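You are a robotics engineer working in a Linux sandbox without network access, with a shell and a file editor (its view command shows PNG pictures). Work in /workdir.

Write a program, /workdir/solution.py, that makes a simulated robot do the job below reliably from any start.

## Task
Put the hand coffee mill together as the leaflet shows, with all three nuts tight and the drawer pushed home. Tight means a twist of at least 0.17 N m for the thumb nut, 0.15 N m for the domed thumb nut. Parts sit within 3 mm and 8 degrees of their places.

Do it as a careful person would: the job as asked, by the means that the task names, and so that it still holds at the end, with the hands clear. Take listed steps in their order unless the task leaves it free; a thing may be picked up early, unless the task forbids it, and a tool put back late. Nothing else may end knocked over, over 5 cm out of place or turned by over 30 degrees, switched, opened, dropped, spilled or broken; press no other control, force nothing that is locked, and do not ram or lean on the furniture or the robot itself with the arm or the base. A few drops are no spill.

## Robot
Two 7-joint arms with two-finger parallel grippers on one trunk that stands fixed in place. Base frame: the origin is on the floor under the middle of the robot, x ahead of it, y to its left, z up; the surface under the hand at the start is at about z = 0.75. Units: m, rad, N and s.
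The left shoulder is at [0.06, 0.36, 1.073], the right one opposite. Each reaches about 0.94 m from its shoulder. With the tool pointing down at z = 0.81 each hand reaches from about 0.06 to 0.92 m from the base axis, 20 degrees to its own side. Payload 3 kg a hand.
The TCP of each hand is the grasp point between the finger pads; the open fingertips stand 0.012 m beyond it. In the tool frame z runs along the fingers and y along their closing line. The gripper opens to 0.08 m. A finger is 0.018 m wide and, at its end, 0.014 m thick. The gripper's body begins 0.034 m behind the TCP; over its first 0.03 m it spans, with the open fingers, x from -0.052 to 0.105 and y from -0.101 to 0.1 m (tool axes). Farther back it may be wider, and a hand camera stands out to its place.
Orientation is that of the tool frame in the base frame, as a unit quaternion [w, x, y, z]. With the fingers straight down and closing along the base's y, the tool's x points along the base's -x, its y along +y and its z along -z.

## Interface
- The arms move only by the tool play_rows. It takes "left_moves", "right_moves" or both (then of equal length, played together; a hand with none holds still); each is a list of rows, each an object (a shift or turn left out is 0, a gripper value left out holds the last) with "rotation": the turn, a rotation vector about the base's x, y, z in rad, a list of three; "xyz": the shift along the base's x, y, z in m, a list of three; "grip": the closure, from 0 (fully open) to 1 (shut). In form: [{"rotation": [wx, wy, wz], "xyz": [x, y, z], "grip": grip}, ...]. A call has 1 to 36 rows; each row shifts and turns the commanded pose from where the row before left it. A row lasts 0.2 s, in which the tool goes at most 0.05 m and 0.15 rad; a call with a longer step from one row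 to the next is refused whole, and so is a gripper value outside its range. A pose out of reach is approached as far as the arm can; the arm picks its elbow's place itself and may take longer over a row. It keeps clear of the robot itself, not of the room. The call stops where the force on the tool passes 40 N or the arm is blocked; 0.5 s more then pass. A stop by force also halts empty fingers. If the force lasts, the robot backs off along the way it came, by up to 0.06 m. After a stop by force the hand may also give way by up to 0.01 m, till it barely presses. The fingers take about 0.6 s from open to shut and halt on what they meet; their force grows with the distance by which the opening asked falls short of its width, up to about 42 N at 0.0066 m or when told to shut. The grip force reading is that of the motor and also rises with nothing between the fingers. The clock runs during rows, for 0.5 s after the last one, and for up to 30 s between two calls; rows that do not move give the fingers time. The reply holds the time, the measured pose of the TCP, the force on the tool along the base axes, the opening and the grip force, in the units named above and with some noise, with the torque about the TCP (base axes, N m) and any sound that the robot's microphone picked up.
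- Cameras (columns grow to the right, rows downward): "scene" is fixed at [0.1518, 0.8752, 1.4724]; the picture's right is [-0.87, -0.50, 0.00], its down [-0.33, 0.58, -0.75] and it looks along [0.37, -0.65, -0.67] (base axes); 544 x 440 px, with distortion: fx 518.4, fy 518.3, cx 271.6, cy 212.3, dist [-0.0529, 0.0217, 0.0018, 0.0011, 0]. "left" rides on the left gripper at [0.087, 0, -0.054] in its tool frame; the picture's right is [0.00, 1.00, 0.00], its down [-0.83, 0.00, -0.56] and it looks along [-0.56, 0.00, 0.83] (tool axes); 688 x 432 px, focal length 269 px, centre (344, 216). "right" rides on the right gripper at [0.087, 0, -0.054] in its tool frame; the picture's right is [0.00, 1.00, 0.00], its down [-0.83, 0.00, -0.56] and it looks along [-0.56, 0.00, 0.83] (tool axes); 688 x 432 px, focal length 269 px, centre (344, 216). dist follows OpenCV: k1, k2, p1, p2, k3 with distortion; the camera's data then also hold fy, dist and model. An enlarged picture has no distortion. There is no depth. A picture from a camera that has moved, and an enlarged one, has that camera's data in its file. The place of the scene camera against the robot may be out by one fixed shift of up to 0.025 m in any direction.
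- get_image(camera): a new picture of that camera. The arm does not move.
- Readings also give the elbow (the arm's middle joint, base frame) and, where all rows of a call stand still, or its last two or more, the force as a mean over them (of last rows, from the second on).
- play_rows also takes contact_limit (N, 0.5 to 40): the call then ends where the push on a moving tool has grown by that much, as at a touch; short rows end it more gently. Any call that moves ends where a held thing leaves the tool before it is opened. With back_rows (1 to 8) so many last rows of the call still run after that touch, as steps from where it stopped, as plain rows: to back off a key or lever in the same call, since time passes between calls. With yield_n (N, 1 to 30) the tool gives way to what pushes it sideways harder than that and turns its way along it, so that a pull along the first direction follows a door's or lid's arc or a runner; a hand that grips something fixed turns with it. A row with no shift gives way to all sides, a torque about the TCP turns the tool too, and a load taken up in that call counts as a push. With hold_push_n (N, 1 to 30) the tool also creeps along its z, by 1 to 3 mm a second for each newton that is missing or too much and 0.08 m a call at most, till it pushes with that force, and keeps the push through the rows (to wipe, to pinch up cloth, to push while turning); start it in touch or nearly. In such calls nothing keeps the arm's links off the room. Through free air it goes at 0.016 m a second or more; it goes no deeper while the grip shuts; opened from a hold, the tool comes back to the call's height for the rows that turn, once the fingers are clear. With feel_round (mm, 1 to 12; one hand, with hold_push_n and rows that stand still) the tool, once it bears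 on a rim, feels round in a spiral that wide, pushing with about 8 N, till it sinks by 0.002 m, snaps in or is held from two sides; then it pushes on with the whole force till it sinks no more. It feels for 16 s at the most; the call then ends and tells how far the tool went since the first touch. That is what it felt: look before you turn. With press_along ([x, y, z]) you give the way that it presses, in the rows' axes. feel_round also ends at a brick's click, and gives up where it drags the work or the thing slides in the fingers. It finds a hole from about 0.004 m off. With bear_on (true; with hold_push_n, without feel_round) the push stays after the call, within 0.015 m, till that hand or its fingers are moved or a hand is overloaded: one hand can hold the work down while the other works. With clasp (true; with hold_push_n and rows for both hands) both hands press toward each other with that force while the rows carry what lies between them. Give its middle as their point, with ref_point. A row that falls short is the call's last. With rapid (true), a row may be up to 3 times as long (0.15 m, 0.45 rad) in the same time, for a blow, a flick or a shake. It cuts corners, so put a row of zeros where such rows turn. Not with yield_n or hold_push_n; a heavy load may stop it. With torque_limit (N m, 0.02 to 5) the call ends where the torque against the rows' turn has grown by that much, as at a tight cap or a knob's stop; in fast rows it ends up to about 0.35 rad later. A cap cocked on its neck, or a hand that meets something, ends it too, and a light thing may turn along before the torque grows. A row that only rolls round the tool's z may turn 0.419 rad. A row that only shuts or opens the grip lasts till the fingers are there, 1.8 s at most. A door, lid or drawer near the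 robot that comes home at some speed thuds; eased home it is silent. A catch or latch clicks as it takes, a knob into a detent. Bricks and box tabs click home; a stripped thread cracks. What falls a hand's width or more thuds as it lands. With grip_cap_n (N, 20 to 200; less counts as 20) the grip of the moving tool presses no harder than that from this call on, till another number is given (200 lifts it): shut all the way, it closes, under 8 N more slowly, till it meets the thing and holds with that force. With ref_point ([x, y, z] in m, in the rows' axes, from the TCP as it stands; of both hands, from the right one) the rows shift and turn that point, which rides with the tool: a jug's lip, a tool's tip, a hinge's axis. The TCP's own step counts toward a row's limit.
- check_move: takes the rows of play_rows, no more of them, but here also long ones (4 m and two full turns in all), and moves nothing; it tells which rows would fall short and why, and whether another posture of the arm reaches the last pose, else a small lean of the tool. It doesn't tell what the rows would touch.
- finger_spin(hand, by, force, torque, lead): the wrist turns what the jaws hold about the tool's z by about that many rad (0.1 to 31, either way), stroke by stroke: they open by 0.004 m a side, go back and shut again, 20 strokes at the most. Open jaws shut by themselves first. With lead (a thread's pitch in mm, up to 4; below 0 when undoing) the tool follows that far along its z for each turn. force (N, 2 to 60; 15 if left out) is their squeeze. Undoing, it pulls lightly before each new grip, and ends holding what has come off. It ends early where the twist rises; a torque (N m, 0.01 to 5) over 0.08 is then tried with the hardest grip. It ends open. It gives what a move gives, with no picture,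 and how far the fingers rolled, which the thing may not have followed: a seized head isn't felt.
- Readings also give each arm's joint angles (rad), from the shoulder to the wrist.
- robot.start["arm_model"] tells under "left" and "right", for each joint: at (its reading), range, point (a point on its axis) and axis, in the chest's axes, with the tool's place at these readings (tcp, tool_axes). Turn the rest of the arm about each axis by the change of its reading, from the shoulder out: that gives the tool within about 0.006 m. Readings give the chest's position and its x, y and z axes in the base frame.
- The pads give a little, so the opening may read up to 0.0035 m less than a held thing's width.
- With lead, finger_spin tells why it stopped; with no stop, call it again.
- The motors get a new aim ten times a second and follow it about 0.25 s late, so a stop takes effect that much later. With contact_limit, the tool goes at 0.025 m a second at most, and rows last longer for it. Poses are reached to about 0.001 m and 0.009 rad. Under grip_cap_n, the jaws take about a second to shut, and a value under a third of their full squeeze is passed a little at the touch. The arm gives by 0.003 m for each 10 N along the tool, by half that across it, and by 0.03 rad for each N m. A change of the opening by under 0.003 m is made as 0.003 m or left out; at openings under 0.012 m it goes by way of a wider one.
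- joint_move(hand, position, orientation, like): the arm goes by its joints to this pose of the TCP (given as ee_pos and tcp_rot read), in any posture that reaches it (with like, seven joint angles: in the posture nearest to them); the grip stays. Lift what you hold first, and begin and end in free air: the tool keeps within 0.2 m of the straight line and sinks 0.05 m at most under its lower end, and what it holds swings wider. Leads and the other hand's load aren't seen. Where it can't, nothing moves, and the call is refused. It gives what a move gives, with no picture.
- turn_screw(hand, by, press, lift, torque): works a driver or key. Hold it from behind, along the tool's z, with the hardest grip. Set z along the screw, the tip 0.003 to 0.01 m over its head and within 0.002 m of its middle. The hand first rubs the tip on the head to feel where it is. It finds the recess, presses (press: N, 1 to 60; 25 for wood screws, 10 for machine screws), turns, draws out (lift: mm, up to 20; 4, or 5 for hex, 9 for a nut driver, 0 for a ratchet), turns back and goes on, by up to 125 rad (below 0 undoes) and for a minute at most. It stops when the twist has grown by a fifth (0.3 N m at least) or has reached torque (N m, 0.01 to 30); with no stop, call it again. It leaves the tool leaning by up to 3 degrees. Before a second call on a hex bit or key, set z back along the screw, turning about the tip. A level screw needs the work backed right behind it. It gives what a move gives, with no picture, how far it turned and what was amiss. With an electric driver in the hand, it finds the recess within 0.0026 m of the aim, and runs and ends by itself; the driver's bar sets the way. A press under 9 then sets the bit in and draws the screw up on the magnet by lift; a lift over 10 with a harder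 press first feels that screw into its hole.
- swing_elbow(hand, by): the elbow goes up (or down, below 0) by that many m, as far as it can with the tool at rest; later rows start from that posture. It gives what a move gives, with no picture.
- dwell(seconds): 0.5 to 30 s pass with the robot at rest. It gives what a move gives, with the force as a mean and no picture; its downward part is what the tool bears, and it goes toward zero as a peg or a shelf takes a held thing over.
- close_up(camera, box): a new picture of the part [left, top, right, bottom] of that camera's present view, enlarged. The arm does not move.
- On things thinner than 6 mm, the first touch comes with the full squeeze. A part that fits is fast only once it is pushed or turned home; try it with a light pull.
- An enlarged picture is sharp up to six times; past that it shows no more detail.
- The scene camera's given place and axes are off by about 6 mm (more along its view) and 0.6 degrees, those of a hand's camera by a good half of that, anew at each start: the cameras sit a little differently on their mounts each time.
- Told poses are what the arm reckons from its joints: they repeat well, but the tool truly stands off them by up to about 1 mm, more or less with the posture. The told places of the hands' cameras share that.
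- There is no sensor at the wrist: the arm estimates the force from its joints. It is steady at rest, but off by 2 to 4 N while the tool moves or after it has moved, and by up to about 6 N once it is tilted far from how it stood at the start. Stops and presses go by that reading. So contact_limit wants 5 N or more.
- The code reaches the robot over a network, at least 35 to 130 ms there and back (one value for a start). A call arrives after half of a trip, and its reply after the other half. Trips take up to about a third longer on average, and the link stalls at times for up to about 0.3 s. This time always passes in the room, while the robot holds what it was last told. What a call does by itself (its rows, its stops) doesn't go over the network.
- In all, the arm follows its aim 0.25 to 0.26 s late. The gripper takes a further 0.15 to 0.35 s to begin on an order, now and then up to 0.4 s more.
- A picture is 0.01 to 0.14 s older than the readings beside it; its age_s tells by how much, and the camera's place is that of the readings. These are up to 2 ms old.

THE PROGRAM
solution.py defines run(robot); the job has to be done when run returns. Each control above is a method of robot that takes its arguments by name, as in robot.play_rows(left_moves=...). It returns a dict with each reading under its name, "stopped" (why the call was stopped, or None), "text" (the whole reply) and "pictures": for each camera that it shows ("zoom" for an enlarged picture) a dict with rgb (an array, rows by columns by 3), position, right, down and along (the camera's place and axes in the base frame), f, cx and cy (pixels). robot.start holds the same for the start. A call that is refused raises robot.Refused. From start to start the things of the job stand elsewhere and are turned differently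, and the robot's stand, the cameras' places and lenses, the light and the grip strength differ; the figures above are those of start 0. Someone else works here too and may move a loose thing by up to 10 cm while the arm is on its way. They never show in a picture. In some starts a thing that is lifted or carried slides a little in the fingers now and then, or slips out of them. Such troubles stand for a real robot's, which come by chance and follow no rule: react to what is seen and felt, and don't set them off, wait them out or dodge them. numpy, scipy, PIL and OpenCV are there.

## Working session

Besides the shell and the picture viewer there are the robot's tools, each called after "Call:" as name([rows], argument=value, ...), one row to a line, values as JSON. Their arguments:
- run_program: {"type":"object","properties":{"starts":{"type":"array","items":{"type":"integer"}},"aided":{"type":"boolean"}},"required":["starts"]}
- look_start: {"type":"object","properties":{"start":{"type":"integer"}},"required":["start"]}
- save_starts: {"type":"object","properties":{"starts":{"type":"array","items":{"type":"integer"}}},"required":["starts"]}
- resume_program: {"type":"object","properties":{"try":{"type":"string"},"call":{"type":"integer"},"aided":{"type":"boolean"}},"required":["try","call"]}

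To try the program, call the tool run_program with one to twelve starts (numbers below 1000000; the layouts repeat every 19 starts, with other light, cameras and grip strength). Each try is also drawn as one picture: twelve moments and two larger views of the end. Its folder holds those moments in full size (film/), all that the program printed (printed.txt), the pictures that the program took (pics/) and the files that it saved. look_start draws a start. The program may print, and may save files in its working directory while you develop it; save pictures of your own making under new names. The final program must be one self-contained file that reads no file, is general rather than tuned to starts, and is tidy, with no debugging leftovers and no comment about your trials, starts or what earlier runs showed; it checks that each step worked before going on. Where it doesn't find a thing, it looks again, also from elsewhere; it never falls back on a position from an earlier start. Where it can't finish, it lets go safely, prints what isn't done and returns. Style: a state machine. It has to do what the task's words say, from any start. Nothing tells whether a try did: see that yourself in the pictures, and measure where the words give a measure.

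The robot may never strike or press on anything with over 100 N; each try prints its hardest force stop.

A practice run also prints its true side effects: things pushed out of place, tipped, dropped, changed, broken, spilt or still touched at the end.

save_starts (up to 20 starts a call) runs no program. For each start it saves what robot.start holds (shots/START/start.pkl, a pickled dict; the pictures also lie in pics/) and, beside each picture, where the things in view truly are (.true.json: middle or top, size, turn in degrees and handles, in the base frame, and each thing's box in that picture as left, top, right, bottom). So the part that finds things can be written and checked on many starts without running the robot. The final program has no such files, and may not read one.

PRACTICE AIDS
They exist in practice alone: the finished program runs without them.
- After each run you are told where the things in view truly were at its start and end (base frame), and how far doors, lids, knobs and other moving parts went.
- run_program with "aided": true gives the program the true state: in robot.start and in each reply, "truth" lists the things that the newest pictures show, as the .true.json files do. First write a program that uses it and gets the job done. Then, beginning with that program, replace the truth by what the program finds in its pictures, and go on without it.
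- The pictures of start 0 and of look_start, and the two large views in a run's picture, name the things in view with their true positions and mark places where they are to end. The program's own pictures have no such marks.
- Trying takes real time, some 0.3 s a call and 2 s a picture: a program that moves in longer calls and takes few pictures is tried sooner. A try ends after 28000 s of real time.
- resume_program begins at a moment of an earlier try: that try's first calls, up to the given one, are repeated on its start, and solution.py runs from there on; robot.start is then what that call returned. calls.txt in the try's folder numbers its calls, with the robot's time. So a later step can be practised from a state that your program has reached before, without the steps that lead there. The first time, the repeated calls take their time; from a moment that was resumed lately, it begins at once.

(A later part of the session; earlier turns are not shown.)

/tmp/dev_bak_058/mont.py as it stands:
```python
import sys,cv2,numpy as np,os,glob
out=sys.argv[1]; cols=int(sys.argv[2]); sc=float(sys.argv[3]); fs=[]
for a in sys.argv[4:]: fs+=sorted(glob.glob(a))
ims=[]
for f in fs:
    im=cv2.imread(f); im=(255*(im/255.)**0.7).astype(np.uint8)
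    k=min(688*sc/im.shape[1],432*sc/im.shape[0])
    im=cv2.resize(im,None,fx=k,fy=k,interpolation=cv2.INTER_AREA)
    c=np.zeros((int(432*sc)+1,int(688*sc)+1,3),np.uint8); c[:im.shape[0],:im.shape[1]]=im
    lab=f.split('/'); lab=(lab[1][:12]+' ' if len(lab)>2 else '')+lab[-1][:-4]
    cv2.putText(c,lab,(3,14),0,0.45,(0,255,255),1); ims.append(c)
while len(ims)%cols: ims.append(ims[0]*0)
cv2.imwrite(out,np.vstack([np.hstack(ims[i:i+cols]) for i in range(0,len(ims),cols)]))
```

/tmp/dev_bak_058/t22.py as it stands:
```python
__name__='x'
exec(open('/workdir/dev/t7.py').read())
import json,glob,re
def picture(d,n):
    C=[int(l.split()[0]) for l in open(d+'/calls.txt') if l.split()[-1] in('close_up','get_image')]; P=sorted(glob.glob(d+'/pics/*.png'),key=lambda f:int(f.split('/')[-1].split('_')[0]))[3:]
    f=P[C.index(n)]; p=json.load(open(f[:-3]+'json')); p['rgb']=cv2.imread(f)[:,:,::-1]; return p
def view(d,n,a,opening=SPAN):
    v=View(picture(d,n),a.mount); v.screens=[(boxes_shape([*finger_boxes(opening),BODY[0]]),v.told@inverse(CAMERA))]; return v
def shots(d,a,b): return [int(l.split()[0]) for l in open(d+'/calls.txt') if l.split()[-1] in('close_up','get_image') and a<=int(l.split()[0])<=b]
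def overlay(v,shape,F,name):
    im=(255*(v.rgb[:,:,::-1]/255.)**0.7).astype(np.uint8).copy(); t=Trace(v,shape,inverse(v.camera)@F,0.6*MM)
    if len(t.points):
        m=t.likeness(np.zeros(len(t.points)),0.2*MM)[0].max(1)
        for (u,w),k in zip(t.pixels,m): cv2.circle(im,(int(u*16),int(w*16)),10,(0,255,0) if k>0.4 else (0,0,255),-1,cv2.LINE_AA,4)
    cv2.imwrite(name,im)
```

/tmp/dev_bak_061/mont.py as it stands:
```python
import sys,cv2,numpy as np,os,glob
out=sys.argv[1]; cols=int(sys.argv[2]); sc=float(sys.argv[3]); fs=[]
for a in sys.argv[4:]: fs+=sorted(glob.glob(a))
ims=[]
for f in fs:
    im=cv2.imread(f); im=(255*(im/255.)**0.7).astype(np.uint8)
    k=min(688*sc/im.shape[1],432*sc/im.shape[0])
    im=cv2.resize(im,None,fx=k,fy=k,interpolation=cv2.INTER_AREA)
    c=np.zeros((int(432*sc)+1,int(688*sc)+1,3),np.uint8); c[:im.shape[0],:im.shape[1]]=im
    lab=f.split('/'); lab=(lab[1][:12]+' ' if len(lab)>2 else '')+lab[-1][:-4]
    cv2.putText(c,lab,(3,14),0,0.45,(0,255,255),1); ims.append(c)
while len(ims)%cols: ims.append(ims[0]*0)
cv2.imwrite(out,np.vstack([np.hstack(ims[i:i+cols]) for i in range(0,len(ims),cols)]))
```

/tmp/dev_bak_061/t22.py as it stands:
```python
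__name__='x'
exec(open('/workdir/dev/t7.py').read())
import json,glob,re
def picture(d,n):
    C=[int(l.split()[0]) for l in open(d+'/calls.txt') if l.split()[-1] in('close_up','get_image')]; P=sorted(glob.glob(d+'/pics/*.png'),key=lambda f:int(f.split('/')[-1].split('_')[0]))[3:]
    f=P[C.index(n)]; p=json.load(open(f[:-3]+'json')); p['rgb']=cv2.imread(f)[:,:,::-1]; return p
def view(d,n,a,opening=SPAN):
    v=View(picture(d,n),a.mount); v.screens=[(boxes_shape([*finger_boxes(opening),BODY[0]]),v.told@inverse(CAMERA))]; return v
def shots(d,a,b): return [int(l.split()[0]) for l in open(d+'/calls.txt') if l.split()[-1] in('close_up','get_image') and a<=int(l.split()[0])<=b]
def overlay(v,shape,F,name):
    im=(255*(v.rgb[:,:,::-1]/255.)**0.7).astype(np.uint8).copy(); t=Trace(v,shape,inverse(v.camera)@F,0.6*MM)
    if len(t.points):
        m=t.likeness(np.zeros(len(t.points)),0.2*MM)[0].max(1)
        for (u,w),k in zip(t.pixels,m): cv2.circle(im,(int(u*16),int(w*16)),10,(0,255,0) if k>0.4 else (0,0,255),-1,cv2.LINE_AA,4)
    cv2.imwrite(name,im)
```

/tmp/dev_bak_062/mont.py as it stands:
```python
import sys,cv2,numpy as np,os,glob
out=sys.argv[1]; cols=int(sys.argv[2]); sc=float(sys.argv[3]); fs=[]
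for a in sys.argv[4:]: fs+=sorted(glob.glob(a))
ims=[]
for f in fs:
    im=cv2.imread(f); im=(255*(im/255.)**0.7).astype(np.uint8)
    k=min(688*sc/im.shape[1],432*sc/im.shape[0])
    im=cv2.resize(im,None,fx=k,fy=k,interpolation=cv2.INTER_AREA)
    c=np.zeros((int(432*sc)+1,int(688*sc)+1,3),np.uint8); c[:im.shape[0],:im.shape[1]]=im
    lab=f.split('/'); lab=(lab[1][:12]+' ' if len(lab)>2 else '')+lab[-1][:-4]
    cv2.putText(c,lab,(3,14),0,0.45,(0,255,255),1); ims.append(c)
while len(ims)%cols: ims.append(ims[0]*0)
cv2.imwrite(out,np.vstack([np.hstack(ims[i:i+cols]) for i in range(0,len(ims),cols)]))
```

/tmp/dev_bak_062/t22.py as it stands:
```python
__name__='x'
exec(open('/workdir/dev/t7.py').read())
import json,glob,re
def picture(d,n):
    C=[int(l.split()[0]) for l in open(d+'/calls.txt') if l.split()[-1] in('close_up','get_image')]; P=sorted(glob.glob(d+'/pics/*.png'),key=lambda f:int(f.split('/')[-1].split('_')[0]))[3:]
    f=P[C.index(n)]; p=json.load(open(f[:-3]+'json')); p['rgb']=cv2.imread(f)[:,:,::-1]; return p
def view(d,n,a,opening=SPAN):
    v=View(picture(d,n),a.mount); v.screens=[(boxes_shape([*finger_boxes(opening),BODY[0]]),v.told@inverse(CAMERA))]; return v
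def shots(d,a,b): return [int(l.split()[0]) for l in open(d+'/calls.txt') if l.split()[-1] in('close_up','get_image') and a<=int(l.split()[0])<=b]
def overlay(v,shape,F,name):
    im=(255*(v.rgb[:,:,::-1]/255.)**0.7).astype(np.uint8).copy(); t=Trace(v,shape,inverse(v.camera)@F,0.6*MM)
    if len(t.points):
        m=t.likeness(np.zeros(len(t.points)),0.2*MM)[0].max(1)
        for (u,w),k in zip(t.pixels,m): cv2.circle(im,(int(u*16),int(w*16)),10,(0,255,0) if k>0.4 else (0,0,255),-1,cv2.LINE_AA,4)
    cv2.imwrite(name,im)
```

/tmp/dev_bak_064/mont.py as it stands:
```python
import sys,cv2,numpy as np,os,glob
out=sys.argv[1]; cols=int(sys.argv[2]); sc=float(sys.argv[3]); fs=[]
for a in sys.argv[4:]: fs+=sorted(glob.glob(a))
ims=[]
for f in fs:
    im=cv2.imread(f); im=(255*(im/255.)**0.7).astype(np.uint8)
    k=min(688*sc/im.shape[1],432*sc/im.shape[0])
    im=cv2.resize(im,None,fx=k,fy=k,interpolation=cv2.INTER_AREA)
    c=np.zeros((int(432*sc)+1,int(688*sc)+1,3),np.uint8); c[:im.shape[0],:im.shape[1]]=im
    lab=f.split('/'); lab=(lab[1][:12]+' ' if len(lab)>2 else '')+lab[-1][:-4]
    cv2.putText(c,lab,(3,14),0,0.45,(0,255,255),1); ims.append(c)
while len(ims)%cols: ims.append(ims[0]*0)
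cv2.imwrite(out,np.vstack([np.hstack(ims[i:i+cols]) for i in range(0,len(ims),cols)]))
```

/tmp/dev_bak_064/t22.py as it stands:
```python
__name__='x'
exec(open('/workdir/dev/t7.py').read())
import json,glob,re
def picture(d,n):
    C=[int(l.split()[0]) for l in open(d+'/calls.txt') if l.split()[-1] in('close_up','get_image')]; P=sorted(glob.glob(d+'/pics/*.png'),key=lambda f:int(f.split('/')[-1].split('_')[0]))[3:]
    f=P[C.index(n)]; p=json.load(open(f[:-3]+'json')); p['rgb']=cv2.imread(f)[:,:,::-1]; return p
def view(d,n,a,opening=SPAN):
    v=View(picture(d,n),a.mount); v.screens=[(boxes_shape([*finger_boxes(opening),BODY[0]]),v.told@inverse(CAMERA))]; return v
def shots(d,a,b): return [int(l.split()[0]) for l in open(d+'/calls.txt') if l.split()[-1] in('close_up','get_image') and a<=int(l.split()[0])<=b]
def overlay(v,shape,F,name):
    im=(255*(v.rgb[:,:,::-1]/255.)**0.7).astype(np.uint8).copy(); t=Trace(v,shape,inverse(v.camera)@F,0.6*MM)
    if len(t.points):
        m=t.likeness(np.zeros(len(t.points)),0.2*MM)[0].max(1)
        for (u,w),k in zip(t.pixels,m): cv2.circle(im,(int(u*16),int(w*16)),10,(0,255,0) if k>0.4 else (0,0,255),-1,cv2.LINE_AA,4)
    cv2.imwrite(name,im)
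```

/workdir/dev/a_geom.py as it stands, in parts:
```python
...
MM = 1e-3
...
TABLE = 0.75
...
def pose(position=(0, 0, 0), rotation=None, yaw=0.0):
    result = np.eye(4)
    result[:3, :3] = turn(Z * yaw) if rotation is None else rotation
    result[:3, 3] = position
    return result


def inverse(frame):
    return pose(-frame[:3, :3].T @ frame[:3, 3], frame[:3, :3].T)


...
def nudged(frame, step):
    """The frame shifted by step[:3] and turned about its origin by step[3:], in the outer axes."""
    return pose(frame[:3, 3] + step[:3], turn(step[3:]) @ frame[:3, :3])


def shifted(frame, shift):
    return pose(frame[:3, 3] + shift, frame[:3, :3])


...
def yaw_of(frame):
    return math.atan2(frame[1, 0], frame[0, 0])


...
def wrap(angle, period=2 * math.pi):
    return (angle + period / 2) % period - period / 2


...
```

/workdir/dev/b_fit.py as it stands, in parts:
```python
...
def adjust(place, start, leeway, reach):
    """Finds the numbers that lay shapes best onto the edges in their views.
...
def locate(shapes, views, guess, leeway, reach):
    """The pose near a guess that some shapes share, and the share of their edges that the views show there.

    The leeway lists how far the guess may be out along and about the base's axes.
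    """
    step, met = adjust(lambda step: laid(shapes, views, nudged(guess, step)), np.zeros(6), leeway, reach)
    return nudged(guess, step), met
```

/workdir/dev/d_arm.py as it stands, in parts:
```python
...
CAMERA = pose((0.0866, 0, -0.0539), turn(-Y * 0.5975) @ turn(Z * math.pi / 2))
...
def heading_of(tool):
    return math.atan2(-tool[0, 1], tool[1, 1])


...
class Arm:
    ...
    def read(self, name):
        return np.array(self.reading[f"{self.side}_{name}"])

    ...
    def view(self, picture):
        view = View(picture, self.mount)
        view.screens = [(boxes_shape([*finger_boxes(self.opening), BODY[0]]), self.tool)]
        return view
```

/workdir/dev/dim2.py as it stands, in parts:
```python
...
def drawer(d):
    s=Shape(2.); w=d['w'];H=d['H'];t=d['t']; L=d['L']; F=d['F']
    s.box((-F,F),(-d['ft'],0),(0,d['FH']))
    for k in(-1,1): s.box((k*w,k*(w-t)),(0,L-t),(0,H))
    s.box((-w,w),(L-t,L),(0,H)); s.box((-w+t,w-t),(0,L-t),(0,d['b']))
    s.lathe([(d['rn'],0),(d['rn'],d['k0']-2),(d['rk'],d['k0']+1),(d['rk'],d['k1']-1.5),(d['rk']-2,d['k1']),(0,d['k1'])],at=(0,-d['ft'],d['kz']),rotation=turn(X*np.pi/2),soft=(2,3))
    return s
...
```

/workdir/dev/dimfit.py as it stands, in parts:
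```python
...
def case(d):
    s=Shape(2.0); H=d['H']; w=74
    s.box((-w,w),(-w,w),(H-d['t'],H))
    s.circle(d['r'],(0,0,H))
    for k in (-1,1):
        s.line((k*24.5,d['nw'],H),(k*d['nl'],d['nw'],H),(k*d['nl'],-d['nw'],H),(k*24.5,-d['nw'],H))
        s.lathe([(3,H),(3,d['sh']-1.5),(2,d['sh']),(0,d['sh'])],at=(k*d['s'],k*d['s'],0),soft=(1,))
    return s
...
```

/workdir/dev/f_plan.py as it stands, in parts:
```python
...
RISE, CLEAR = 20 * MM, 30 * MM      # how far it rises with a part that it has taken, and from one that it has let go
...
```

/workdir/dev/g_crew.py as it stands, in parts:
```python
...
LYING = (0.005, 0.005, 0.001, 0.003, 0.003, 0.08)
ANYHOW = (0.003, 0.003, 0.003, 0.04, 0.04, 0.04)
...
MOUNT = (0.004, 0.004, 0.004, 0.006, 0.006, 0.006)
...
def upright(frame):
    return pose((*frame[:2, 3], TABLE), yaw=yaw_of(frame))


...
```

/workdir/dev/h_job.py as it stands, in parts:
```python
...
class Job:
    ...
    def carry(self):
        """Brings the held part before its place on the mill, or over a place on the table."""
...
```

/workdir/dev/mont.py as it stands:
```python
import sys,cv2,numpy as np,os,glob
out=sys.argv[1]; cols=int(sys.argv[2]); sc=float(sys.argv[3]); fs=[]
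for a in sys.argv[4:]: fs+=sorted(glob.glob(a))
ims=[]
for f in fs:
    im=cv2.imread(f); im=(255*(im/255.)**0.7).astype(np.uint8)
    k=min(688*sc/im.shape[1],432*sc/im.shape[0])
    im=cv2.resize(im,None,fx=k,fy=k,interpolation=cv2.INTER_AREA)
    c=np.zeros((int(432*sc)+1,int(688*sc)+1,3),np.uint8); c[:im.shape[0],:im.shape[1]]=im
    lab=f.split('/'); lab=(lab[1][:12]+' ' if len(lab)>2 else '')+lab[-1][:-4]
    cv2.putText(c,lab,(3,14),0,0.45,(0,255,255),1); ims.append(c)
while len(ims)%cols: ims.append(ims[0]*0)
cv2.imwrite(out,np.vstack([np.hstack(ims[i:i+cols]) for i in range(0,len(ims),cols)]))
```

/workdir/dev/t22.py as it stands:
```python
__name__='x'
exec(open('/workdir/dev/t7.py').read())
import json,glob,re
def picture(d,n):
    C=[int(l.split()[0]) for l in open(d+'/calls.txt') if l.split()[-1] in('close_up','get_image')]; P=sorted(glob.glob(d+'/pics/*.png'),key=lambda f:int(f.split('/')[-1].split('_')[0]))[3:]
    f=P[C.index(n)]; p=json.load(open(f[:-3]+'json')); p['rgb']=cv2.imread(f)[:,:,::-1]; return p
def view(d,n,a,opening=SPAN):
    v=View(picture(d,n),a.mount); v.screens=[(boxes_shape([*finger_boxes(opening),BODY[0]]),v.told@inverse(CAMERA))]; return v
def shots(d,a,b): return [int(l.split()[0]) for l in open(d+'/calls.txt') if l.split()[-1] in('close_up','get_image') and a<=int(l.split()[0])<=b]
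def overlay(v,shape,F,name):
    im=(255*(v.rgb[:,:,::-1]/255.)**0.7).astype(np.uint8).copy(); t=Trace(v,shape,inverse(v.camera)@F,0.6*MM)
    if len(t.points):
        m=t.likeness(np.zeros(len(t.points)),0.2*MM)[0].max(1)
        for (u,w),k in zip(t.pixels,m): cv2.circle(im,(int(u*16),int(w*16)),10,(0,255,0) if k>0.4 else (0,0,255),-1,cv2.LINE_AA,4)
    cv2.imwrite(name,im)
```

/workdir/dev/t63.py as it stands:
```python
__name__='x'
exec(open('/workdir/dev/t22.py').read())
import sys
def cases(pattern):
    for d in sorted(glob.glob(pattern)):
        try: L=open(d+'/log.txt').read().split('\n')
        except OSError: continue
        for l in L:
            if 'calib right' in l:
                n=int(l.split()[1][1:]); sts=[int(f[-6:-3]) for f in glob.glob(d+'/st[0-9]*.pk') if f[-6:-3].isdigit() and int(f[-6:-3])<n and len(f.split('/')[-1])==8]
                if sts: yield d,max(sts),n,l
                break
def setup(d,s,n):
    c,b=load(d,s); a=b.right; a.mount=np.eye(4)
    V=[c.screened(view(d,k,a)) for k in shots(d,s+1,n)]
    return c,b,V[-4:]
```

```bash
cd /workdir && cat > /tmp/q2.py <<'E'
exec(open('/workdir/dev/t63.py').read())
def fit(case,views,guess,reach,lee,start=np.zeros(6)):
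    def place(numbers):
        frame, mount = nudged(guess, numbers[:6]), nudged(np.eye(4), numbers[6:]+start)
        return [(view, case.shape, inverse(view.told @ mount) @ frame) for view in views]
    numbers, met = adjust(place, np.zeros(12), (*lee, *MOUNT), reach)
    numbers[6:]+=start
    return met,numbers
FREE=(0.01, 0.01, 0.0005, 0.001, 0.001, 0.05); TIGHT=(0.0005,0.0005,0.0003,0.001,0.001,0.003)
sel=sys.argv[1:]
for name in sel:
  for d,s,n,l in cases('runs/'+name):
    c,b,V=setup(d,s,n); print(d,len(V),[ (v.told[:3,3]*1000).round().tolist() for v in V])
    for lee,t in((FREE,'free'),(TIGHT,'tight')):
        for reach in (3,6,12,24):
            t0=time.time(); m,x=fit(b.case,V,upright(b.case.frame),reach*MM,lee)
            print('  ',t,reach,'met %.2f'%m,(x[:2]/MM).round(1),(x[6:9]/MM).round(1),x[9:].round(4),'%.1fs'%(time.time()-t0))
            if t=='tight' and reach==12:
                for k,v in enumerate(V):
                    v.camera=v.told@nudged(np.eye(4),x[6:]); overlay(v,b.case.shape,nudged(upright(b.case.frame),x[:6]),f'/tmp/o_{name}_{k}.png')
E
(OMP_NUM_THREADS=1 python3 /tmp/q2.py 065_start226 059_start193 056_start150 > /tmp/a.txt &  OMP_NUM_THREADS=1 python3 /tmp/q2.py 059_start189 059_start185 062_start210 > /tmp/b.txt; wait); cat /tmp/a.txt /tmp/b.txt; python3 dev/mont.py /tmp/m.png 2 1 /tmp/o_065_start226_?.png
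```

```text
runs/065_start226 4 [[441.0, 253.0, 996.0], [500.0, 191.0, 996.0], [672.0, 106.0, 1033.0], [674.0, 108.0, 1034.0]]
   free 3 met 0.42 [-0.5 -3. ] [ 0.3  1.7 -1.8] [0.009  0.002  0.0003] 0.2s
   free 6 met 0.42 [-0.5 -3. ] [ 0.3  1.6 -1.8] [0.0089 0.002  0.0002] 0.2s
   free 12 met 0.55 [-7.7  0.5] [ 5.8 -2.1 -6.1] [ 0.0064  0.0043 -0.0069] 0.2s
   free 24 met 0.42 [-0.5 -3. ] [ 0.3  1.6 -1.9] [0.0088 0.002  0.0002] 0.3s
   tight 3 met 0.41 [-0.3  0.4] [-0.2  2.9  1.4] [0.0064 0.0014 0.0017] 0.2s
   tight 6 met 0.39 [-0.3 -1.8] [-0.1  2.3 -0.8] [0.0096 0.0039 0.0059] 0.2s
   tight 12 met 0.67 [0.  0.4] [ 0.7 -3.7 -6.6] [ 0.0039 -0.0023 -0.0002] 0.2s
   tight 24 met 0.32 [ 0.8 -0.5] [ 0.5 -0.8  1.7] [0.0037 0.0034 0.0024] 0.3s
runs/059_start193 4 [[453.0, 258.0, 997.0], [589.0, 54.0, 996.0], [674.0, 38.0, 996.0], [453.0, 256.0, 996.0]]
   free 3 met 0.41 [ 1.  -0.2] [0.9 1.9 8.4] [ 0.0054 -0.003  -0.0041] 0.2s
   free 6 met 0.54 [ 2.3 -3. ] [ 1.2 -2.8  2.9] [ 0.0045 -0.0012 -0.0024] 0.2s
   free 12 met 0.50 [ 3.3 -5.4] [-1.  -2.4  3.8] [ 0.0039 -0.002  -0.0016] 0.3s
   free 24 met 0.50 [ 3.3 -5.4] [-0.9 -2.3  3.7] [ 0.004  -0.0024 -0.0021] 0.3s
   tight 3 met 0.41 [ 0.7 -0.1] [0.4 2.  8.1] [ 0.006  -0.0005 -0.0068] 0.2s
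   tight 6 met 0.64 [ 0.8 -0.2] [ 3.4 -3.9  1.9] [ 0.0037  0.0009 -0.0064] 0.2s
   tight 12 met 0.64 [ 0.8 -0.2] [ 3.4 -3.8  1.9] [ 0.0042  0.0009 -0.0064] 0.2s
   tight 24 met 0.69 [ 0.8 -0.3] [ 3.1 -3.6  1.8] [ 0.0051  0.0017 -0.0057] 0.3s
runs/056_start150 4 [[451.0, 237.0, 996.0], [454.0, 237.0, 997.0], [599.0, 153.0, 996.0], [599.0, 154.0, 996.0]]
   free 3 met 0.51 [-0.  -0.1] [ 0.7 -0.6 -2.5] [-0.0077  0.0023  0.0028] 0.2s
   free 6 met 0.51 [-0.  -0.1] [ 0.7 -0.6 -2.5] [-0.0077  0.0023  0.0027] 0.3s
   free 12 met 0.51 [-0.  -0.1] [ 0.7 -0.7 -2.5] [-0.0079  0.0023  0.0027] 0.2s
   free 24 met 0.51 [-0.  -0.1] [ 0.7 -0.7 -2.5] [-0.0079  0.0023  0.0028] 0.2s
   tight 3 met 0.51 [ 0.  -0.1] [ 1.7 -0.4 -2.5] [-0.0072 -0.0014  0.0062] 0.2s
   tight 6 met 0.51 [-0.  -0.1] [ 1.7 -0.5 -2.5] [-0.0074 -0.0014  0.0062] 0.2s
   tight 12 met 0.51 [ 0.  -0.1] [ 1.7 -0.5 -2.5] [-0.0074 -0.0014  0.0062] 0.2s
   tight 24 met 0.51 [ 0.  -0.1] [ 1.7 -0.4 -2.5] [-0.007  -0.0012  0.0063] 0.2s
runs/059_start189 4 [[495.0, 300.0, 997.0], [478.0, 132.0, 997.0], [752.0, -16.0, 997.0], [752.0, -16.0, 996.0]]
   free 3 met 0.42 [2.  0.1] [ 1.   0.8 -0.4] [-0.0026  0.0007  0.0001] 0.2s
   free 6 met 0.55 [ 1.9 -2.7] [ 2.5 -0.6  0.8] [0.0011 0.0018 0.0004] 0.2s
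   free 12 met 0.55 [ 2.  -2.7] [ 2.5 -0.7  0.8] [0.0007 0.0019 0.0004] 0.3s
   free 24 met 0.56 [ 2.  -2.7] [ 2.5 -0.7  0.8] [0.0004 0.0018 0.0003] 0.3s
   tight 3 met 0.41 [1.5 0. ] [ 1.  -0.8 -1.6] [-0.0094  0.0007 -0.0001] 0.2s
   tight 6 met 0.53 [ 1.3 -1.8] [0.6 0.3 1.2] [0.0019 0.0096 0.0075] 0.2s
   tight 12 met 0.53 [ 1.3 -1.8] [0.6 0.3 1.2] [0.0021 0.0096 0.0074] 0.2s
   tight 24 met 0.54 [ 1.3 -1.8] [0.6 0.3 1.3] [0.002  0.0097 0.0073] 0.2s
runs/059_start185 4 [[458.0, 277.0, 996.0], [666.0, 90.0, 1032.0], [663.0, 95.0, 1033.0], [460.0, 276.0, 994.0]]
   free 3 met 0.44 [1.7 0.5] [-2.4 -3.1  1.2] [-0.0045 -0.0008  0.0024] 0.2s
   free 6 met 0.51 [ 0.4 -1.1] [-2.9 -4.6 -0.4] [-0.0062 -0.0031  0.0028] 0.2s
   free 12 met 0.51 [ 0.4 -1.1] [-2.9 -4.6 -0.4] [-0.0062 -0.0032  0.0028] 0.2s
   free 24 met 0.51 [ 0.4 -1.1] [-2.9 -4.6 -0.4] [-0.0062 -0.0032  0.0027] 0.3s
   tight 3 met 0.47 [ 0.5 -0.7] [-3.3 -5.   0.5] [-0.0083 -0.0005  0.0017] 0.2s
   tight 6 met 0.51 [ 0.3 -0.9] [-2.7 -5.  -0.3] [-0.0076 -0.0034  0.0017] 0.2s
   tight 12 met 0.51 [ 0.3 -0.9] [-2.7 -5.  -0.3] [-0.0076 -0.0034  0.0017] 0.2s
   tight 24 met 0.51 [ 0.3 -0.9] [-2.7 -4.9 -0.3] [-0.0075 -0.0035  0.0017] 0.2s
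runs/062_start210 4 [[529.0, 226.0, 996.0], [572.0, 150.0, 995.0], [720.0, 29.0, 1032.0], [720.0, 28.0, 1032.0]]
   free 3 met 0.30 [3.5 3.5] [-1.1  0.5  0.9] [-0.0096  0.0016  0.0128] 0.2s
   free 6 met 0.52 [-0.9 -0.9] [-1.   4.3  2.9] [-0.0006  0.0016  0.0008] 0.2s
   free 12 met 0.52 [-0.8 -0.9] [-1.   4.4  2.9] [-0.0004  0.0016  0.0007] 0.2s
   free 24 met 0.52 [-0.9 -0.9] [-1.   4.3  2.9] [-0.0006  0.0016  0.0008] 0.3s
   tight 3 met 0.28 [-0.5  1.2] [-1.1 -0.3  1.7] [0.0043 0.0003 0.0029] 0.2s
   tight 6 met 0.52 [-0.3 -0.3] [0.5 5.  3.7] [ 0.0001 -0.0037  0.0039] 0.2s
   tight 12 met 0.52 [-0.3 -0.3] [0.5 5.  3.7] [ 0.0001 -0.0037  0.0039] 0.2s
   tight 24 met 0.53 [-0.3 -0.3] [0.4 5.  3.7] [ 0.0002 -0.0035  0.0039] 0.3s
```

View /tmp/m.png

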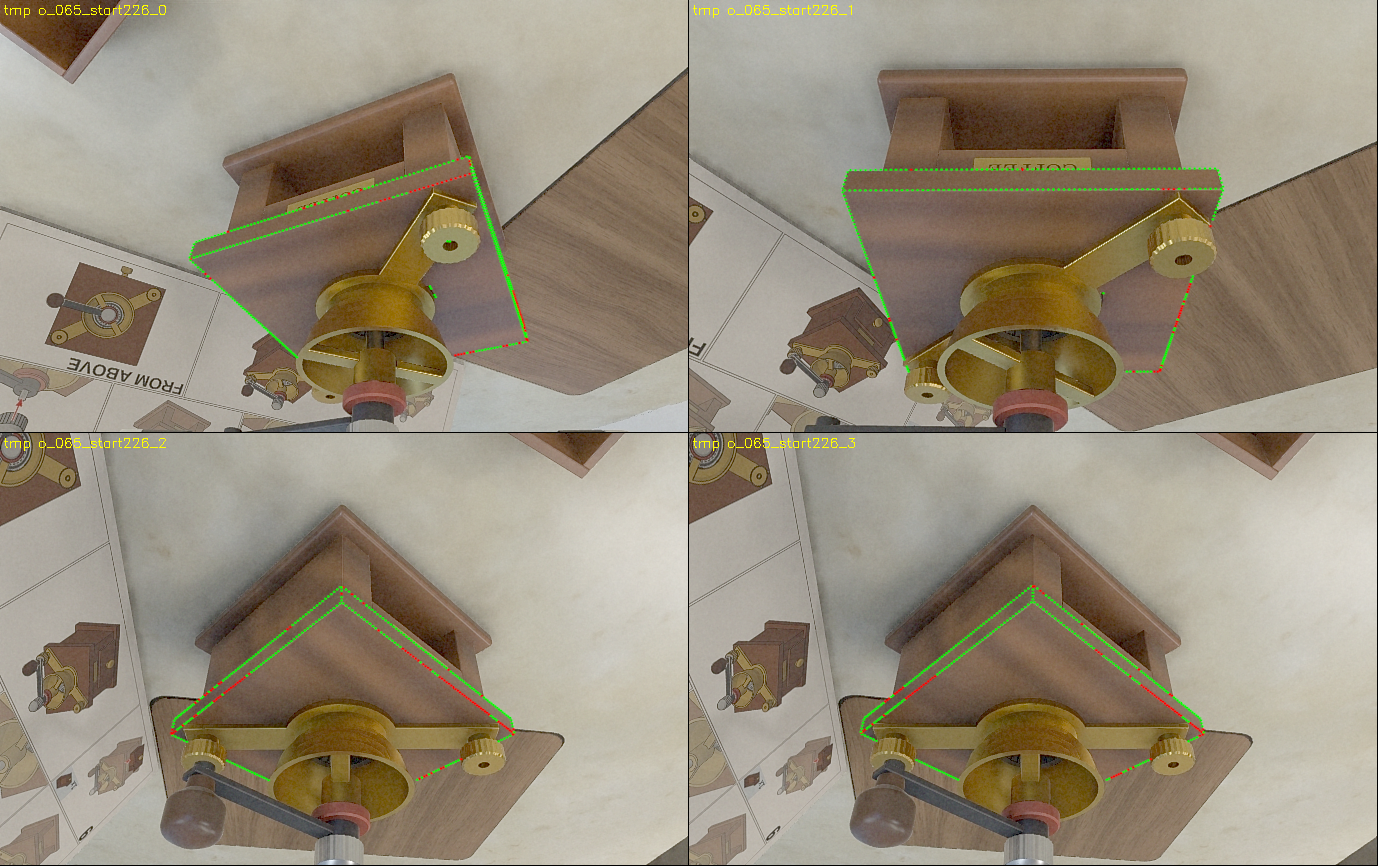

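```bash
cd /workdir && cat > /tmp/q3.py <<'E'
exec(open('/workdir/dev/t63.py').read())
def fit(things,views,guess,reach,lee,start):
    def place(numbers):
        frame, mount = nudged(guess, numbers[:6]), nudged(np.eye(4), numbers[6:]+start)
        return [(view, sh, inverse(view.told @ mount) @ frame @ rel) for view in views for sh,rel in things]
    numbers, met = adjust(place, np.zeros(12), (*lee, *MOUNT), reach)
    numbers[6:]+=start
    return met,numbers
FREE=(0.01, 0.01, 0.0005, 0.001, 0.001, 0.05); TIGHT=(0.0003,0.0003,0.0003,0.001,0.001,0.002)
ST=[np.r_[s,0,0,0] for s in (0*X,*(6*MM*np.vstack([np.eye(3),-np.eye(3)])))]
allc=[x for pat in ('runs/06[25]_*','runs/05[6-9]_*') for x in cases(pat)]
for d,s,n,l in allc[int(sys.argv[1])::2]:
    c,b,V=setup(d,s,n); th=[(b.case.shape,np.eye(4)),(c.opening,np.eye(4))]+[(p.shape,inverse(b.case.frame)@p.frame) for p in (b.hopper,) if p.mounted]
    t0=time.time()
    R=sorted((fit(th,V,upright(b.case.frame),r*MM,TIGHT,st) for st in ST for r in (6,12)),key=lambda e:-e[0])
    m,x=R[0]; good=sum(np.abs(e[1][6:9]-x[6:9]).max()<1.2*MM for e in R); other=max([e[0] for e in R if np.abs(e[1][6:9]-x[6:9]).max()>2.5*MM],default=0)
    t1=time.time()-t0
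    m2,x2=fit(th,V,upright(b.case.frame),2*MM,FREE,x[6:])
    print(d[5:],'met %.2f n %d other %.2f'%(m,good,other),(x[:2]/MM).round(1),(x[6:9]/MM).round(1),(x[9:]*1000).round(1),'| free %.2f'%m2,(x2[:2]/MM).round(1),'| old',re.sub(' +',' ',l.split('right')[1].split(']')[0]),'%.0fs'%t1,flush=True)
E
(OMP_NUM_THREADS=1 timeout 280 python3 /tmp/q3.py 0 > /tmp/a.txt &  OMP_NUM_THREADS=1 timeout 280 python3 /tmp/q3.py 1 > /tmp/b.txt; wait); cat /tmp/a.txt /tmp/b.txt | sed 's/  */ /g'
```

```text
062_start197 met 0.63 n 13 other 0.32 [ 1.1 -0.2] [-2.2 -0.4 2.6] [-0.8 -3.2 -0.1] | free 0.63 [ 1.4 -0.3] | old [-2.5 0.81 2.58 8s
062_start198 met 0.62 n 14 other 0.00 [-0.3 -0.4] [-1. -1.3 -1.9] [-5.3 2.4 4.4] | free 0.62 [-0.3 -0.5] | old [-0.98 -1.22 -1.96 3s
Traceback (most recent call last):
  File "/tmp/q3.py", line 13, in <module>
    c,b,V=setup(d,s,n); th=[(b.case.shape,np.eye(4)),(c.opening,np.eye(4))]+[(p.shape,inverse(b.case.frame)@p.frame) for p in (b.hopper,) if p.mounted]
          ~~~~~^^^^^^^
  File "<string>", line 14, in setup
  File "<string>", line 5, in load
TypeError: 'list' object is not callable
Traceback (most recent call last):
  File "/tmp/q3.py", line 13, in <module>
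    c,b,V=setup(d,s,n); th=[(b.case.shape,np.eye(4)),(c.opening,np.eye(4))]+[(p.shape,inverse(b.case.frame)@p.frame) for p in (b.hopper,) if p.mounted]
          ~~~~~^^^^^^^
  File "<string>", line 14, in setup
  File "<string>", line 5, in load
TypeError: 'list' object is not callable
```

```bash
cd /workdir && sed -i 's/    R=sorted/    RR=sorted/; s/m,x=R\[0\]/m,x=RR[0]/; s/for e in R)/for e in RR)/; s/for e in R if/for e in RR if/' /tmp/q3.py && (OMP_NUM_THREADS=1 timeout 280 python3 /tmp/q3.py 0 > /tmp/a.txt &  OMP_NUM_THREADS=1 timeout 280 python3 /tmp/q3.py 1 > /tmp/b.txt; wait); cat /tmp/a.txt /tmp/b.txt | sed 's/  */ /g'
```

```text
062_start197 met 0.63 n 13 other 0.32 [ 1.1 -0.2] [-2.2 -0.4 2.6] [-0.8 -3.2 -0.1] | free 0.63 [ 1.4 -0.3] | old [-2.5 0.81 2.58 8s
062_start208 met 0.60 n 12 other 0.34 [ 0.8 -0.7] [-0.4 2.6 -8.7] [ 2.1 5.6 -4.1] | free 0.61 [ 1.1 -0.9] | old [ 0.63 3.74 -8.79 7s
062_start210 met 0.54 n 11 other 0.30 [-0.9 -0.5] [0.7 3.5 3.4] [-3.4 -4. 5.3] | free 0.55 [-1.4 -0.5] | old [-0.99 4.41 2.91 7s
062_start212 met 0.65 n 13 other 0.25 [1.2 0. ] [-2.7 0.9 0.9] [-4. 3.5 0.1] | free 0.66 [1.4 0. ] | old [-1.87 2.72 0.45 8s
065_start226 met 0.64 n 11 other 0.35 [0.3 0.2] [ 2.5 -5.9 -6.3] [-2.5 -6.5 -1.8] | free 0.65 [0.4 0.5] | old [ 5.83 -2.05 -6.15 9s
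056_start149 met 0.58 n 13 other 0.25 [ 0.7 -1. ] [-0.8 -2. 2.6] [ 6.7 0.5 -3.9] | free 0.58 [ 0.9 -1.2] | old [-0.21 -0.96 2.05 8s
056_start151 met 0.68 n 13 other 0.24 [0.4 0.1] [-0.2 -4.9 -7.3] [-0.7 1.1 7.7] | free 0.69 [0.4 0.2] | old [-0.42 -4. -7.63 7s
056_start154 met 0.61 n 14 other 0.00 [ 1.8 -0.3] [-2.5 -1.1 -4.7] [-1. 1.4 2.1] | free 0.62 [ 2.1 -0.3] | old [-2.39 -0.7 -5.12 7s
056_start156 met 0.64 n 10 other 0.39 [0.2 0. ] [ 2.5 4.2 10.2] [-2.8 -2.2 -0.1] | free 0.64 [0.2 0. ] | old [ 1.51 4.88 10.1 8s
057_start162 met 0.58 n 13 other 0.35 [ 0.5 -0.8] [ 2.9 0.4 -3. ] [-4.2 -7.1 -3.9] | free 0.59 [ 0.6 -1. ] | old [ 1.23 1.49 -2.71 7s
057_start164 met 0.51 n 11 other 0.33 [ 2. -0.7] [-5.1 -3.6 8.7] [-4.5 2.4 2.4] | free 0.52 [ 2.7 -1. ] | old [-3.62 -1.71 7.92 8s
057_start166 met 0.54 n 13 other 0.26 [ 0.1 -0.1] [ 0.5 1. -6.8] [-2.4 -6.6 -9.5] | free 0.54 [ 0.1 -0.1] | old [-1.17 2.51 -7.72 7s
057_start168 met 0.55 n 13 other 0.35 [ 1.3 -0.4] [-0.8 0.9 4. ] [-1. 0.7 -3.1] | free 0.55 [ 1.7 -0.5] | old [-0.39 3.29 3.77 9s
057_start170 met 0.59 n 13 other 0.21 [ 0.4 -0.1] [ 0. -4. -0.7] [-1. 5.4 -2.4] | free 0.60 [ 0.4 -0.1] | old [ 1.24 -3.88 -0.8 8s
058_start173 met 0.62 n 13 other 0.24 [-0.1 1.2] [0. 0.2 0.2] [-7.7 -1.3 -3.6] | free 0.63 [-0.1 1.3] | old [-0.28 1.49 0.36 8s
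058_start175 met 0.59 n 12 other 0.43 [ 1. -0.4] [ 1.4 -2. -1.1] [-7. -3. 0.4] | free 0.60 [ 1.2 -0.5] | old [ 0.22 0.28 -2.37 8s
058_start178 met 0.54 n 13 other 0.00 [ 1.1 -1.1] [ 1.2 -0.5 2.9] [-2.6 -3.7 -2. ] | free 0.55 [ 1.3 -1.3] | old [1.47 1.17 3.16 8s
058_start182 met 0.48 n 12 other 0.38 [ 0.9 -0.5] [-3.3 -2.5 -8.1] [-9.2 3.9 2.1] | free 0.49 [ 1.3 -0.7] | old [-2.62 0.22 -9.06 7s
059_start184 met 0.60 n 13 other 0.28 [ 1.1 -0.4] [ 1.4 0.8 -0.7] [-4.2 -2.4 -5.5] | free 0.61 [ 1.3 -0.5] | old [ 0.88 2.18 -0.95 7s
059_start186 met 0.63 n 13 other 0.31 [ 0.1 -0. ] [-1.1 2.4 -3.8] [-4.4 1.5 -6.2] | free 0.64 [ 0.1 -0. ] | old [-0.53 4.19 -3.97 8s
059_start189 met 0.57 n 11 other 0.37 [ 0.7 -1.7] [ 1.4 -0.9 1.6] [-1.3 8.5 4.9] | free 0.58 [ 1. -2.1] | old [ 2.52 -0.75 0.76 8s
059_start192 met 0.55 n 12 other 0.29 [ 0.2 -1.3] [-2.4 -3.3 -2.3] [1.4 1.2 2. ] | free 0.56 [ 0.2 -1.4] | old [-2.15 -3.26 -2.55 8s
059_start194 met 0.60 n 12 other 0.36 [ 0.2 -0.9] [-2.1 -0.9 -0.6] [-5.5 -4.5 1.5] | free 0.61 [ 0.3 -1.2] | old [-2.89 0.9 -1.94 9s
062_start198 met 0.62 n 14 other 0.00 [-0.3 -0.4] [-1. -1.3 -1.9] [-5.3 2.4 4.4] | free 0.62 [-0.3 -0.5] | old [-0.98 -1.22 -1.96 3s
062_start209 met 0.50 n 13 other 0.28 [1.1 0.5] [-0.3 1.9 -4.9] [-3.3 -1.7 -3.6] | free 0.52 [1.5 0.4] | old [-1.25 3.26 -5.68 7s
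062_start211 met 0.69 n 12 other 0.34 [-0.1 -0.4] [4.7 1.7 1.4] [ 1. -2.9 -1.7] | free 0.70 [-0.2 -0.5] | old [4.19 1.54 1.66 8s
065_start225 met 0.65 n 13 other 0.35 [ 0.1 -0.1] [-0.4 -0.1 3.1] [-5.6 -0.3 1.7] | free 0.65 [ 0.2 -0.1] | old [-0.73 0.99 2.66 8s
056_start148 met 0.70 n 12 other 0.31 [-0.1 0.3] [-1.3 -3. 0.3] [-3.3 -5.3 0.6] | free 0.70 [-0.1 0.3] | old [-2.07 -2.96 0.54 8s
056_start150 met 0.55 n 13 other 0.26 [-0. -0.5] [ 1.9 -0.3 -2.8] [-5.8 -2.6 6.9] | free 0.55 [ 0.2 -0.7] | old [ 0.68 -0.69 -2.48 8s
056_start152 met 0.56 n 10 other 0.36 [0.3 1.4] [-2.6 3.8 -3.6] [-10.2 3.8 1.6] | free 0.60 [0.2 1.4] | old [-1.66 4.68 -3.71 7s
056_start155 met 0.61 n 12 other 0.28 [ 1. -0.7] [1.6 1. 5.6] [-7.2 2.1 3. ] | free 0.61 [ 1.2 -0.7] | old [1.55 2.23 5.01 8s
056_start159 met 0.59 n 13 other 0.24 [-0.2 0.5] [ 1. 2.7 -7.2] [-5.4 -0.7 -3.8] | free 0.59 [-0.5 0.7] | old [ 1.61 4.67 -7.62 7s
057_start163 met 0.64 n 12 other 0.30 [ 0.3 -0.8] [-2.2 0.9 5.1] [ -2.3 -11.3 6.1] | free 0.64 [ 0.3 -0.9] | old [-4.49 2.31 5.02 8s
057_start165 met 0.48 n 13 other 0.26 [1.1 0.3] [ 0.9 0.6 -0.7] [-4.5 -4.8 -1.9] | free 0.49 [1.3 0.3] | old [-0.85 3.52 -1.66 8s
057_start167 met 0.53 n 14 other 0.00 [ 0.8 -0.3] [ 0. -1.2 1.9] [-1.6 0.3 -2.3] | free 0.53 [ 1. -0.4] | old [-0.36 -0.94 1.27 8s
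057_start169 met 0.57 n 12 other 0.26 [0.4 0.7] [-1.6 1. 3.5] [-5.2 -8.2 0.4] | free 0.57 [0.6 0.9] | old [-2.62 3.28 2.89 8s
057_start171 met 0.59 n 12 other 0.38 [ 1.8 -0.3] [ 3.2 -3.2 -4.6] [-1.6 -2.6 -3.1] | free 0.59 [ 2.1 -0.3] | old [ 3.14 -2.02 -4.7 7s
058_start174 met 0.60 n 12 other 0.32 [ 0.5 -0.5] [ 4.7 -2.8 -2.2] [-3.7 -3.7 3.2] | free 0.60 [ 0.6 -0.6] | old [ 2.92 -0.38 -2.29 8s
058_start176 met 0.58 n 12 other 0.27 [0.6 0. ] [3.3 2.6 2.7] [-7. -1.5 0.1] | free 0.58 [0.8 0. ] | old [2.37 3.7 2.2 8s
058_start181 met 0.55 n 12 other 0.32 [ 0.2 -0. ] [-1.6 -2.5 2.4] [10.4 1.6 -0.8] | free 0.55 [ 0.2 -0.1] | old [-1.26 -3.21 2.15 9s
058_start183 met 0.60 n 14 other 0.00 [-0.6 0.9] [1.9 0.6 2.5] [ 0.7 0.1 -1.6] | free 0.60 [-0.8 1.1] | old [2.23 1.99 1.18 8s
059_start185 met 0.50 n 12 other 0.34 [ 0.3 -0.8] [-2.4 -5. -0.4] [-7.8 -3.9 2. ] | free 0.52 [ 0.4 -1.1] | old [-2.91 -4.62 -0.42 3s
059_start188 met 0.64 n 13 other 0.26 [ 0.1 -0.1] [ 0.9 -2.9 -2.5] [-1.4 -5.2 -0.4] | free 0.64 [ 0.2 -0.3] | old [-1.06 -1.29 -3.16 8s
059_start190 met 0.57 n 13 other 0.27 [1.2 0.5] [-3.6 0.9 7.1] [ 3.6 -0.4 1.1] | free 0.57 [1.5 0.5] | old [-3.23 -0.02 7.17 8s
059_start193 met 0.64 n 12 other 0.25 [ 1. -0.] [ 3. -4.2 2.5] [ 3.2 2.7 -5.9] | free 0.64 [ 1.2 -0.1] | old [ 1.24 -2.82 2.93 9s
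```

```bash
cd /workdir && cat > /tmp/q4.py <<'E'
exec(open('/workdir/dev/t63.py').read())
def fit(things,views,guess,mount0,reach,lee):
    def place(numbers):
        frame, mount = nudged(guess, numbers[:6]), nudged(mount0, numbers[6:])
        return [(view, sh, inverse(view.told @ mount) @ frame @ rel) for view in views for sh,rel in things]
    numbers, met = adjust(place, np.zeros(12), (*lee, *MOUNT), reach)
    return met,nudged(guess, numbers[:6]), nudged(mount0, numbers[6:])
FREE=(0.01, 0.01, 0.0005, 0.001, 0.001, 0.05); TIGHT=(0.0003,0.0003,0.0003,0.001,0.001,0.002)
ST=[pose(s) for s in (0*X,*(6*MM*np.vstack([np.eye(3),-np.eye(3)])))]
def mounts(c,b,V):
    I=np.eye(4); g=upright(b.case.frame); cs=[(b.case.shape,I)]
    th=cs+[(c.opening,I)]+[(p.shape,inverse(b.case.frame)@p.frame) for p in (b.hopper,) if p.mounted]
    old=max((fit(cs,V,g,I,r*MM,FREE) for r in (6,12,24)),key=lambda e:e[0])
    s1=max((fit(th,V,g,m,8*MM,TIGHT) for m in ST[:4]),key=lambda e:e[0])
    s2=fit(cs,V,g,s1[2],3*MM,TIGHT); s3=fit(th[:2],V,g,s1[2],3*MM,TIGHT)
    return old,s1,s2,s3
if len(sys.argv)>1:
  allc=[x for pat in ('runs/06[25]_*','runs/05[6-9]_*') for x in cases(pat)]
  for d,s,n,l in allc[int(sys.argv[1])::2]:
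    L=[x for x in open(d+'/log.txt') if len(x.split())>2 and x.split()[1][1:].isdigit() and int(x.split()[1][1:])>n]
    k=next((i for i,x in enumerate(L[:14]) if x.split()[2]=='grip'),None)
    if k is None or 'match drawer' not in L[k+1]: continue
    hov=[x for x in L[:k] if 'match drawer' in x][-1]; 
    c,b,V=setup(d,s,n); M=mounts(c,b,V); out=[]
    vh=view(d,int(hov.split()[1][1:]),b.right,0.018); vg=view(d,int(L[k+1].split()[1][1:]),b.right,0.004)
    tool=vg.told@inverse(CAMERA)
    for m in M:
        vh.camera=vh.told@m[2]; vg.camera=vg.told@m[2]
        f,_=max((locate([b.drawer.shape],[vh],b.drawer.frame,np.array(LYING)*(1,1,3,3,3,1),r*MM) for r in (4,10)),key=lambda e:e[1])
        g,mm=max((locate([b.drawer.shape],[vg],shifted(f,Z*RISE),ANYHOW,r*MM) for r in (4,10)),key=lambda e:e[1])
        p=carry(inverse(g),tool[:3,3]); w=carry(inverse(tool)@g,np.array([math.copysign(37.6*MM,p[0]),p[1],p[2]]))
        out.append((m[0],(f[2,3]-TABLE)/MM,w[1]/MM,math.degrees(wrap(heading_of(tool)-yaw_of(g),math.pi/2))))
    print(d[5:],' | '.join('%.2f %5.1f %5.1f %5.1f'%o for o in out),flush=True)
E
(OMP_NUM_THREADS=1 timeout 200 python3 /tmp/q4.py 0 > /tmp/a.txt &  OMP_NUM_THREADS=1 timeout 200 python3 /tmp/q4.py 1 > /tmp/b.txt; wait); cat /tmp/a.txt /tmp/b.txt; cat /tmp/a.txt /tmp/b.txt | tr -d '|' | python3 -c "
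import sys,numpy as np
A=np.array([[float(x) for x in l.split()[1:]] for l in sys.stdin]); print(A.mean(0).round(2).reshape(4,4)); print(A.std(0).round(2).reshape(4,4))"
```

```text
062_start212 0.68   0.6   0.7  -0.1 | 0.65  -0.7   0.3  -0.3 | 0.67   0.4   0.1  -0.3 | 0.69   0.6   0.1  -0.3
065_start226 0.55   0.9   5.8  -0.4 | 0.64  -1.3   1.2   0.3 | 0.67   0.1  -0.1   0.1 | 0.67   0.1  -0.1   0.1
056_start149 0.59   0.3   0.5   0.0 | 0.58  -0.6   0.2  -0.1 | 0.59   0.4   0.3  -0.1 | 0.61   0.4   0.2  -0.1
056_start154 0.68  -0.3  -0.8   0.1 | 0.61  -0.6  -0.7  -0.1 | 0.65   0.3  -0.4   0.1 | 0.65   0.3  -0.4   0.1
056_start156 0.65   0.1   0.0   0.2 | 0.64  -0.6   0.9   0.3 | 0.65  -0.0   0.2   0.2 | 0.68   0.1   0.1   0.2
057_start162 0.69  -0.2   0.2  -0.1 | 0.58  -0.9   1.6   0.2 | 0.68  -0.6   0.6  -0.1 | 0.68  -0.6   0.6  -0.1
057_start164 0.53   0.4  -0.7  -0.3 | 0.51  -0.1  -1.9  -0.3 | 0.52   0.0  -0.1   0.0 | 0.52  -0.0  -1.0  -0.1
057_start166 0.64   0.5   0.1   0.1 | 0.54  -1.0   1.5   0.2 | 0.63   0.4   0.8   0.1 | 0.63   0.4   0.8   0.1
057_start168 0.64   0.6   0.3  -0.1 | 0.55  -0.7   0.2  -0.2 | 0.63   0.6   0.1  -0.2 | 0.65   0.7   0.2  -0.2
058_start175 0.65   0.5  -0.6  -0.3 | 0.59  -1.6   0.3  -0.1 | 0.64   0.2  -0.4  -0.2 | 0.64   0.2  -0.4  -0.2
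058_start178 0.74   0.4   0.0   0.3 | 0.54  -0.4  -0.2   0.3 | 0.74   0.2   0.2   0.3 | 0.74   0.4   0.2   0.3
058_start182 0.74  -0.3   0.7  -0.2 | 0.47  -1.9   0.4  -0.1 | 0.73  -0.3   0.1  -0.3 | 0.73  -0.3   0.1  -0.3
059_start186 0.73  -0.3   0.2   0.4 | 0.63  -1.3  -0.0   0.1 | 0.72   0.0  -0.2   0.1 | 0.72   0.0  -0.2   0.1
059_start192 0.72   0.3  -0.1   0.1 | 0.55  -0.1  -0.2   0.0 | 0.70  -0.0  -0.3  -0.0 | 0.70  -0.0  -0.3  -0.0
059_start194 0.68   0.2  -0.5  -0.3 | 0.60  -1.5   0.0  -0.1 | 0.63  -0.6   0.3  -0.1 | 0.67  -0.1   0.1  -0.0
062_start209 0.64  -0.4  -0.8   0.1 | 0.50  -1.8   0.2   0.1 | 0.63  -0.5  -0.9  -0.0 | 0.63  -0.5  -0.9  -0.0
062_start211 0.78   0.6  -0.4  -0.3 | 0.69   0.7  -0.1  -0.2 | 0.77   0.2   0.0  -0.1 | 0.77   0.2   0.0  -0.1
065_start225 0.62   0.2  -0.5  -0.2 | 0.65  -0.6  -0.2  -0.1 | 0.62   0.1  -0.1   0.0 | 0.65   0.3  -0.1  -0.0
056_start150 0.51  -0.8  -0.2   0.0 | 0.55  -0.4   0.4   0.4 | 0.52  -0.7   0.6   0.4 | 0.51  -0.8   0.7   0.4
056_start152 0.76   0.3  -0.1  -0.5 | 0.56  -0.1  -0.6  -0.7 | 0.76  -0.4  -0.2  -0.4 | 0.76   0.2  -0.1  -0.4
056_start155 0.67   0.0  -0.4   0.2 | 0.61  -1.1  -0.2   0.1 | 0.66  -0.2  -0.5   0.1 | 0.68   0.0  -0.5   0.2
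056_start159 0.66  -0.0   1.6   0.1 | 0.59  -1.5   1.0  -0.1 | 0.64  -0.1   1.4   0.1 | 0.64  -0.1   1.4   0.1
057_start167 0.70  -0.2   0.4   0.3 | 0.53  -0.9   0.8   0.3 | 0.70  -0.3   0.0   0.1 | 0.70  -0.2  -0.1   0.1
057_start169 0.56   0.7   0.2  -0.4 | 0.57  -1.1   0.7  -0.0 | 0.54   0.7   1.3   0.1 | 0.60   0.8   0.9   0.0
057_start171 0.70   0.9  -0.5   0.6 | 0.59   0.1  -0.3   0.5 | 0.67   1.3  -0.3   0.6 | 0.67   1.3  -0.3   0.6
058_start174 0.65   0.5  -0.9   0.0 | 0.60  -0.8   0.2   0.4 | 0.65   0.5   0.0   0.3 | 0.66   0.3   0.1   0.3
058_start181 0.63  -0.5   0.5   0.3 | 0.55  -0.4   0.4   0.2 | 0.62  -0.5  -0.2  -0.1 | 0.62  -0.5  -0.2  -0.0
059_start188 0.65   0.3  -1.0  -0.1 | 0.64  -0.9   0.6   0.1 | 0.64  -0.2   0.1   0.0 | 0.64   0.1  -0.2   0.0
059_start190 0.68  -0.6  -0.1  -0.0 | 0.57  -0.1  -0.3  -0.1 | 0.68  -0.4  -0.2  -0.0 | 0.68  -0.2  -0.0   0.0
059_start193 0.54  -0.1  -2.1   0.1 | 0.64  -1.0   0.1  -0.2 | 0.65  -0.6   0.4  -0.2 | 0.64  -0.6   0.4  -0.2
[[ 0.66  0.15  0.05 -0.01]
 [ 0.58 -0.77  0.21  0.03]
 [ 0.65  0.    0.09  0.02]
 [ 0.66  0.08  0.04  0.02]]
[[0.07 0.44 1.26 0.26]
 [0.05 0.59 0.68 0.25]
 [0.06 0.45 0.48 0.21]
 [0.06 0.44 0.49 0.21]]
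```

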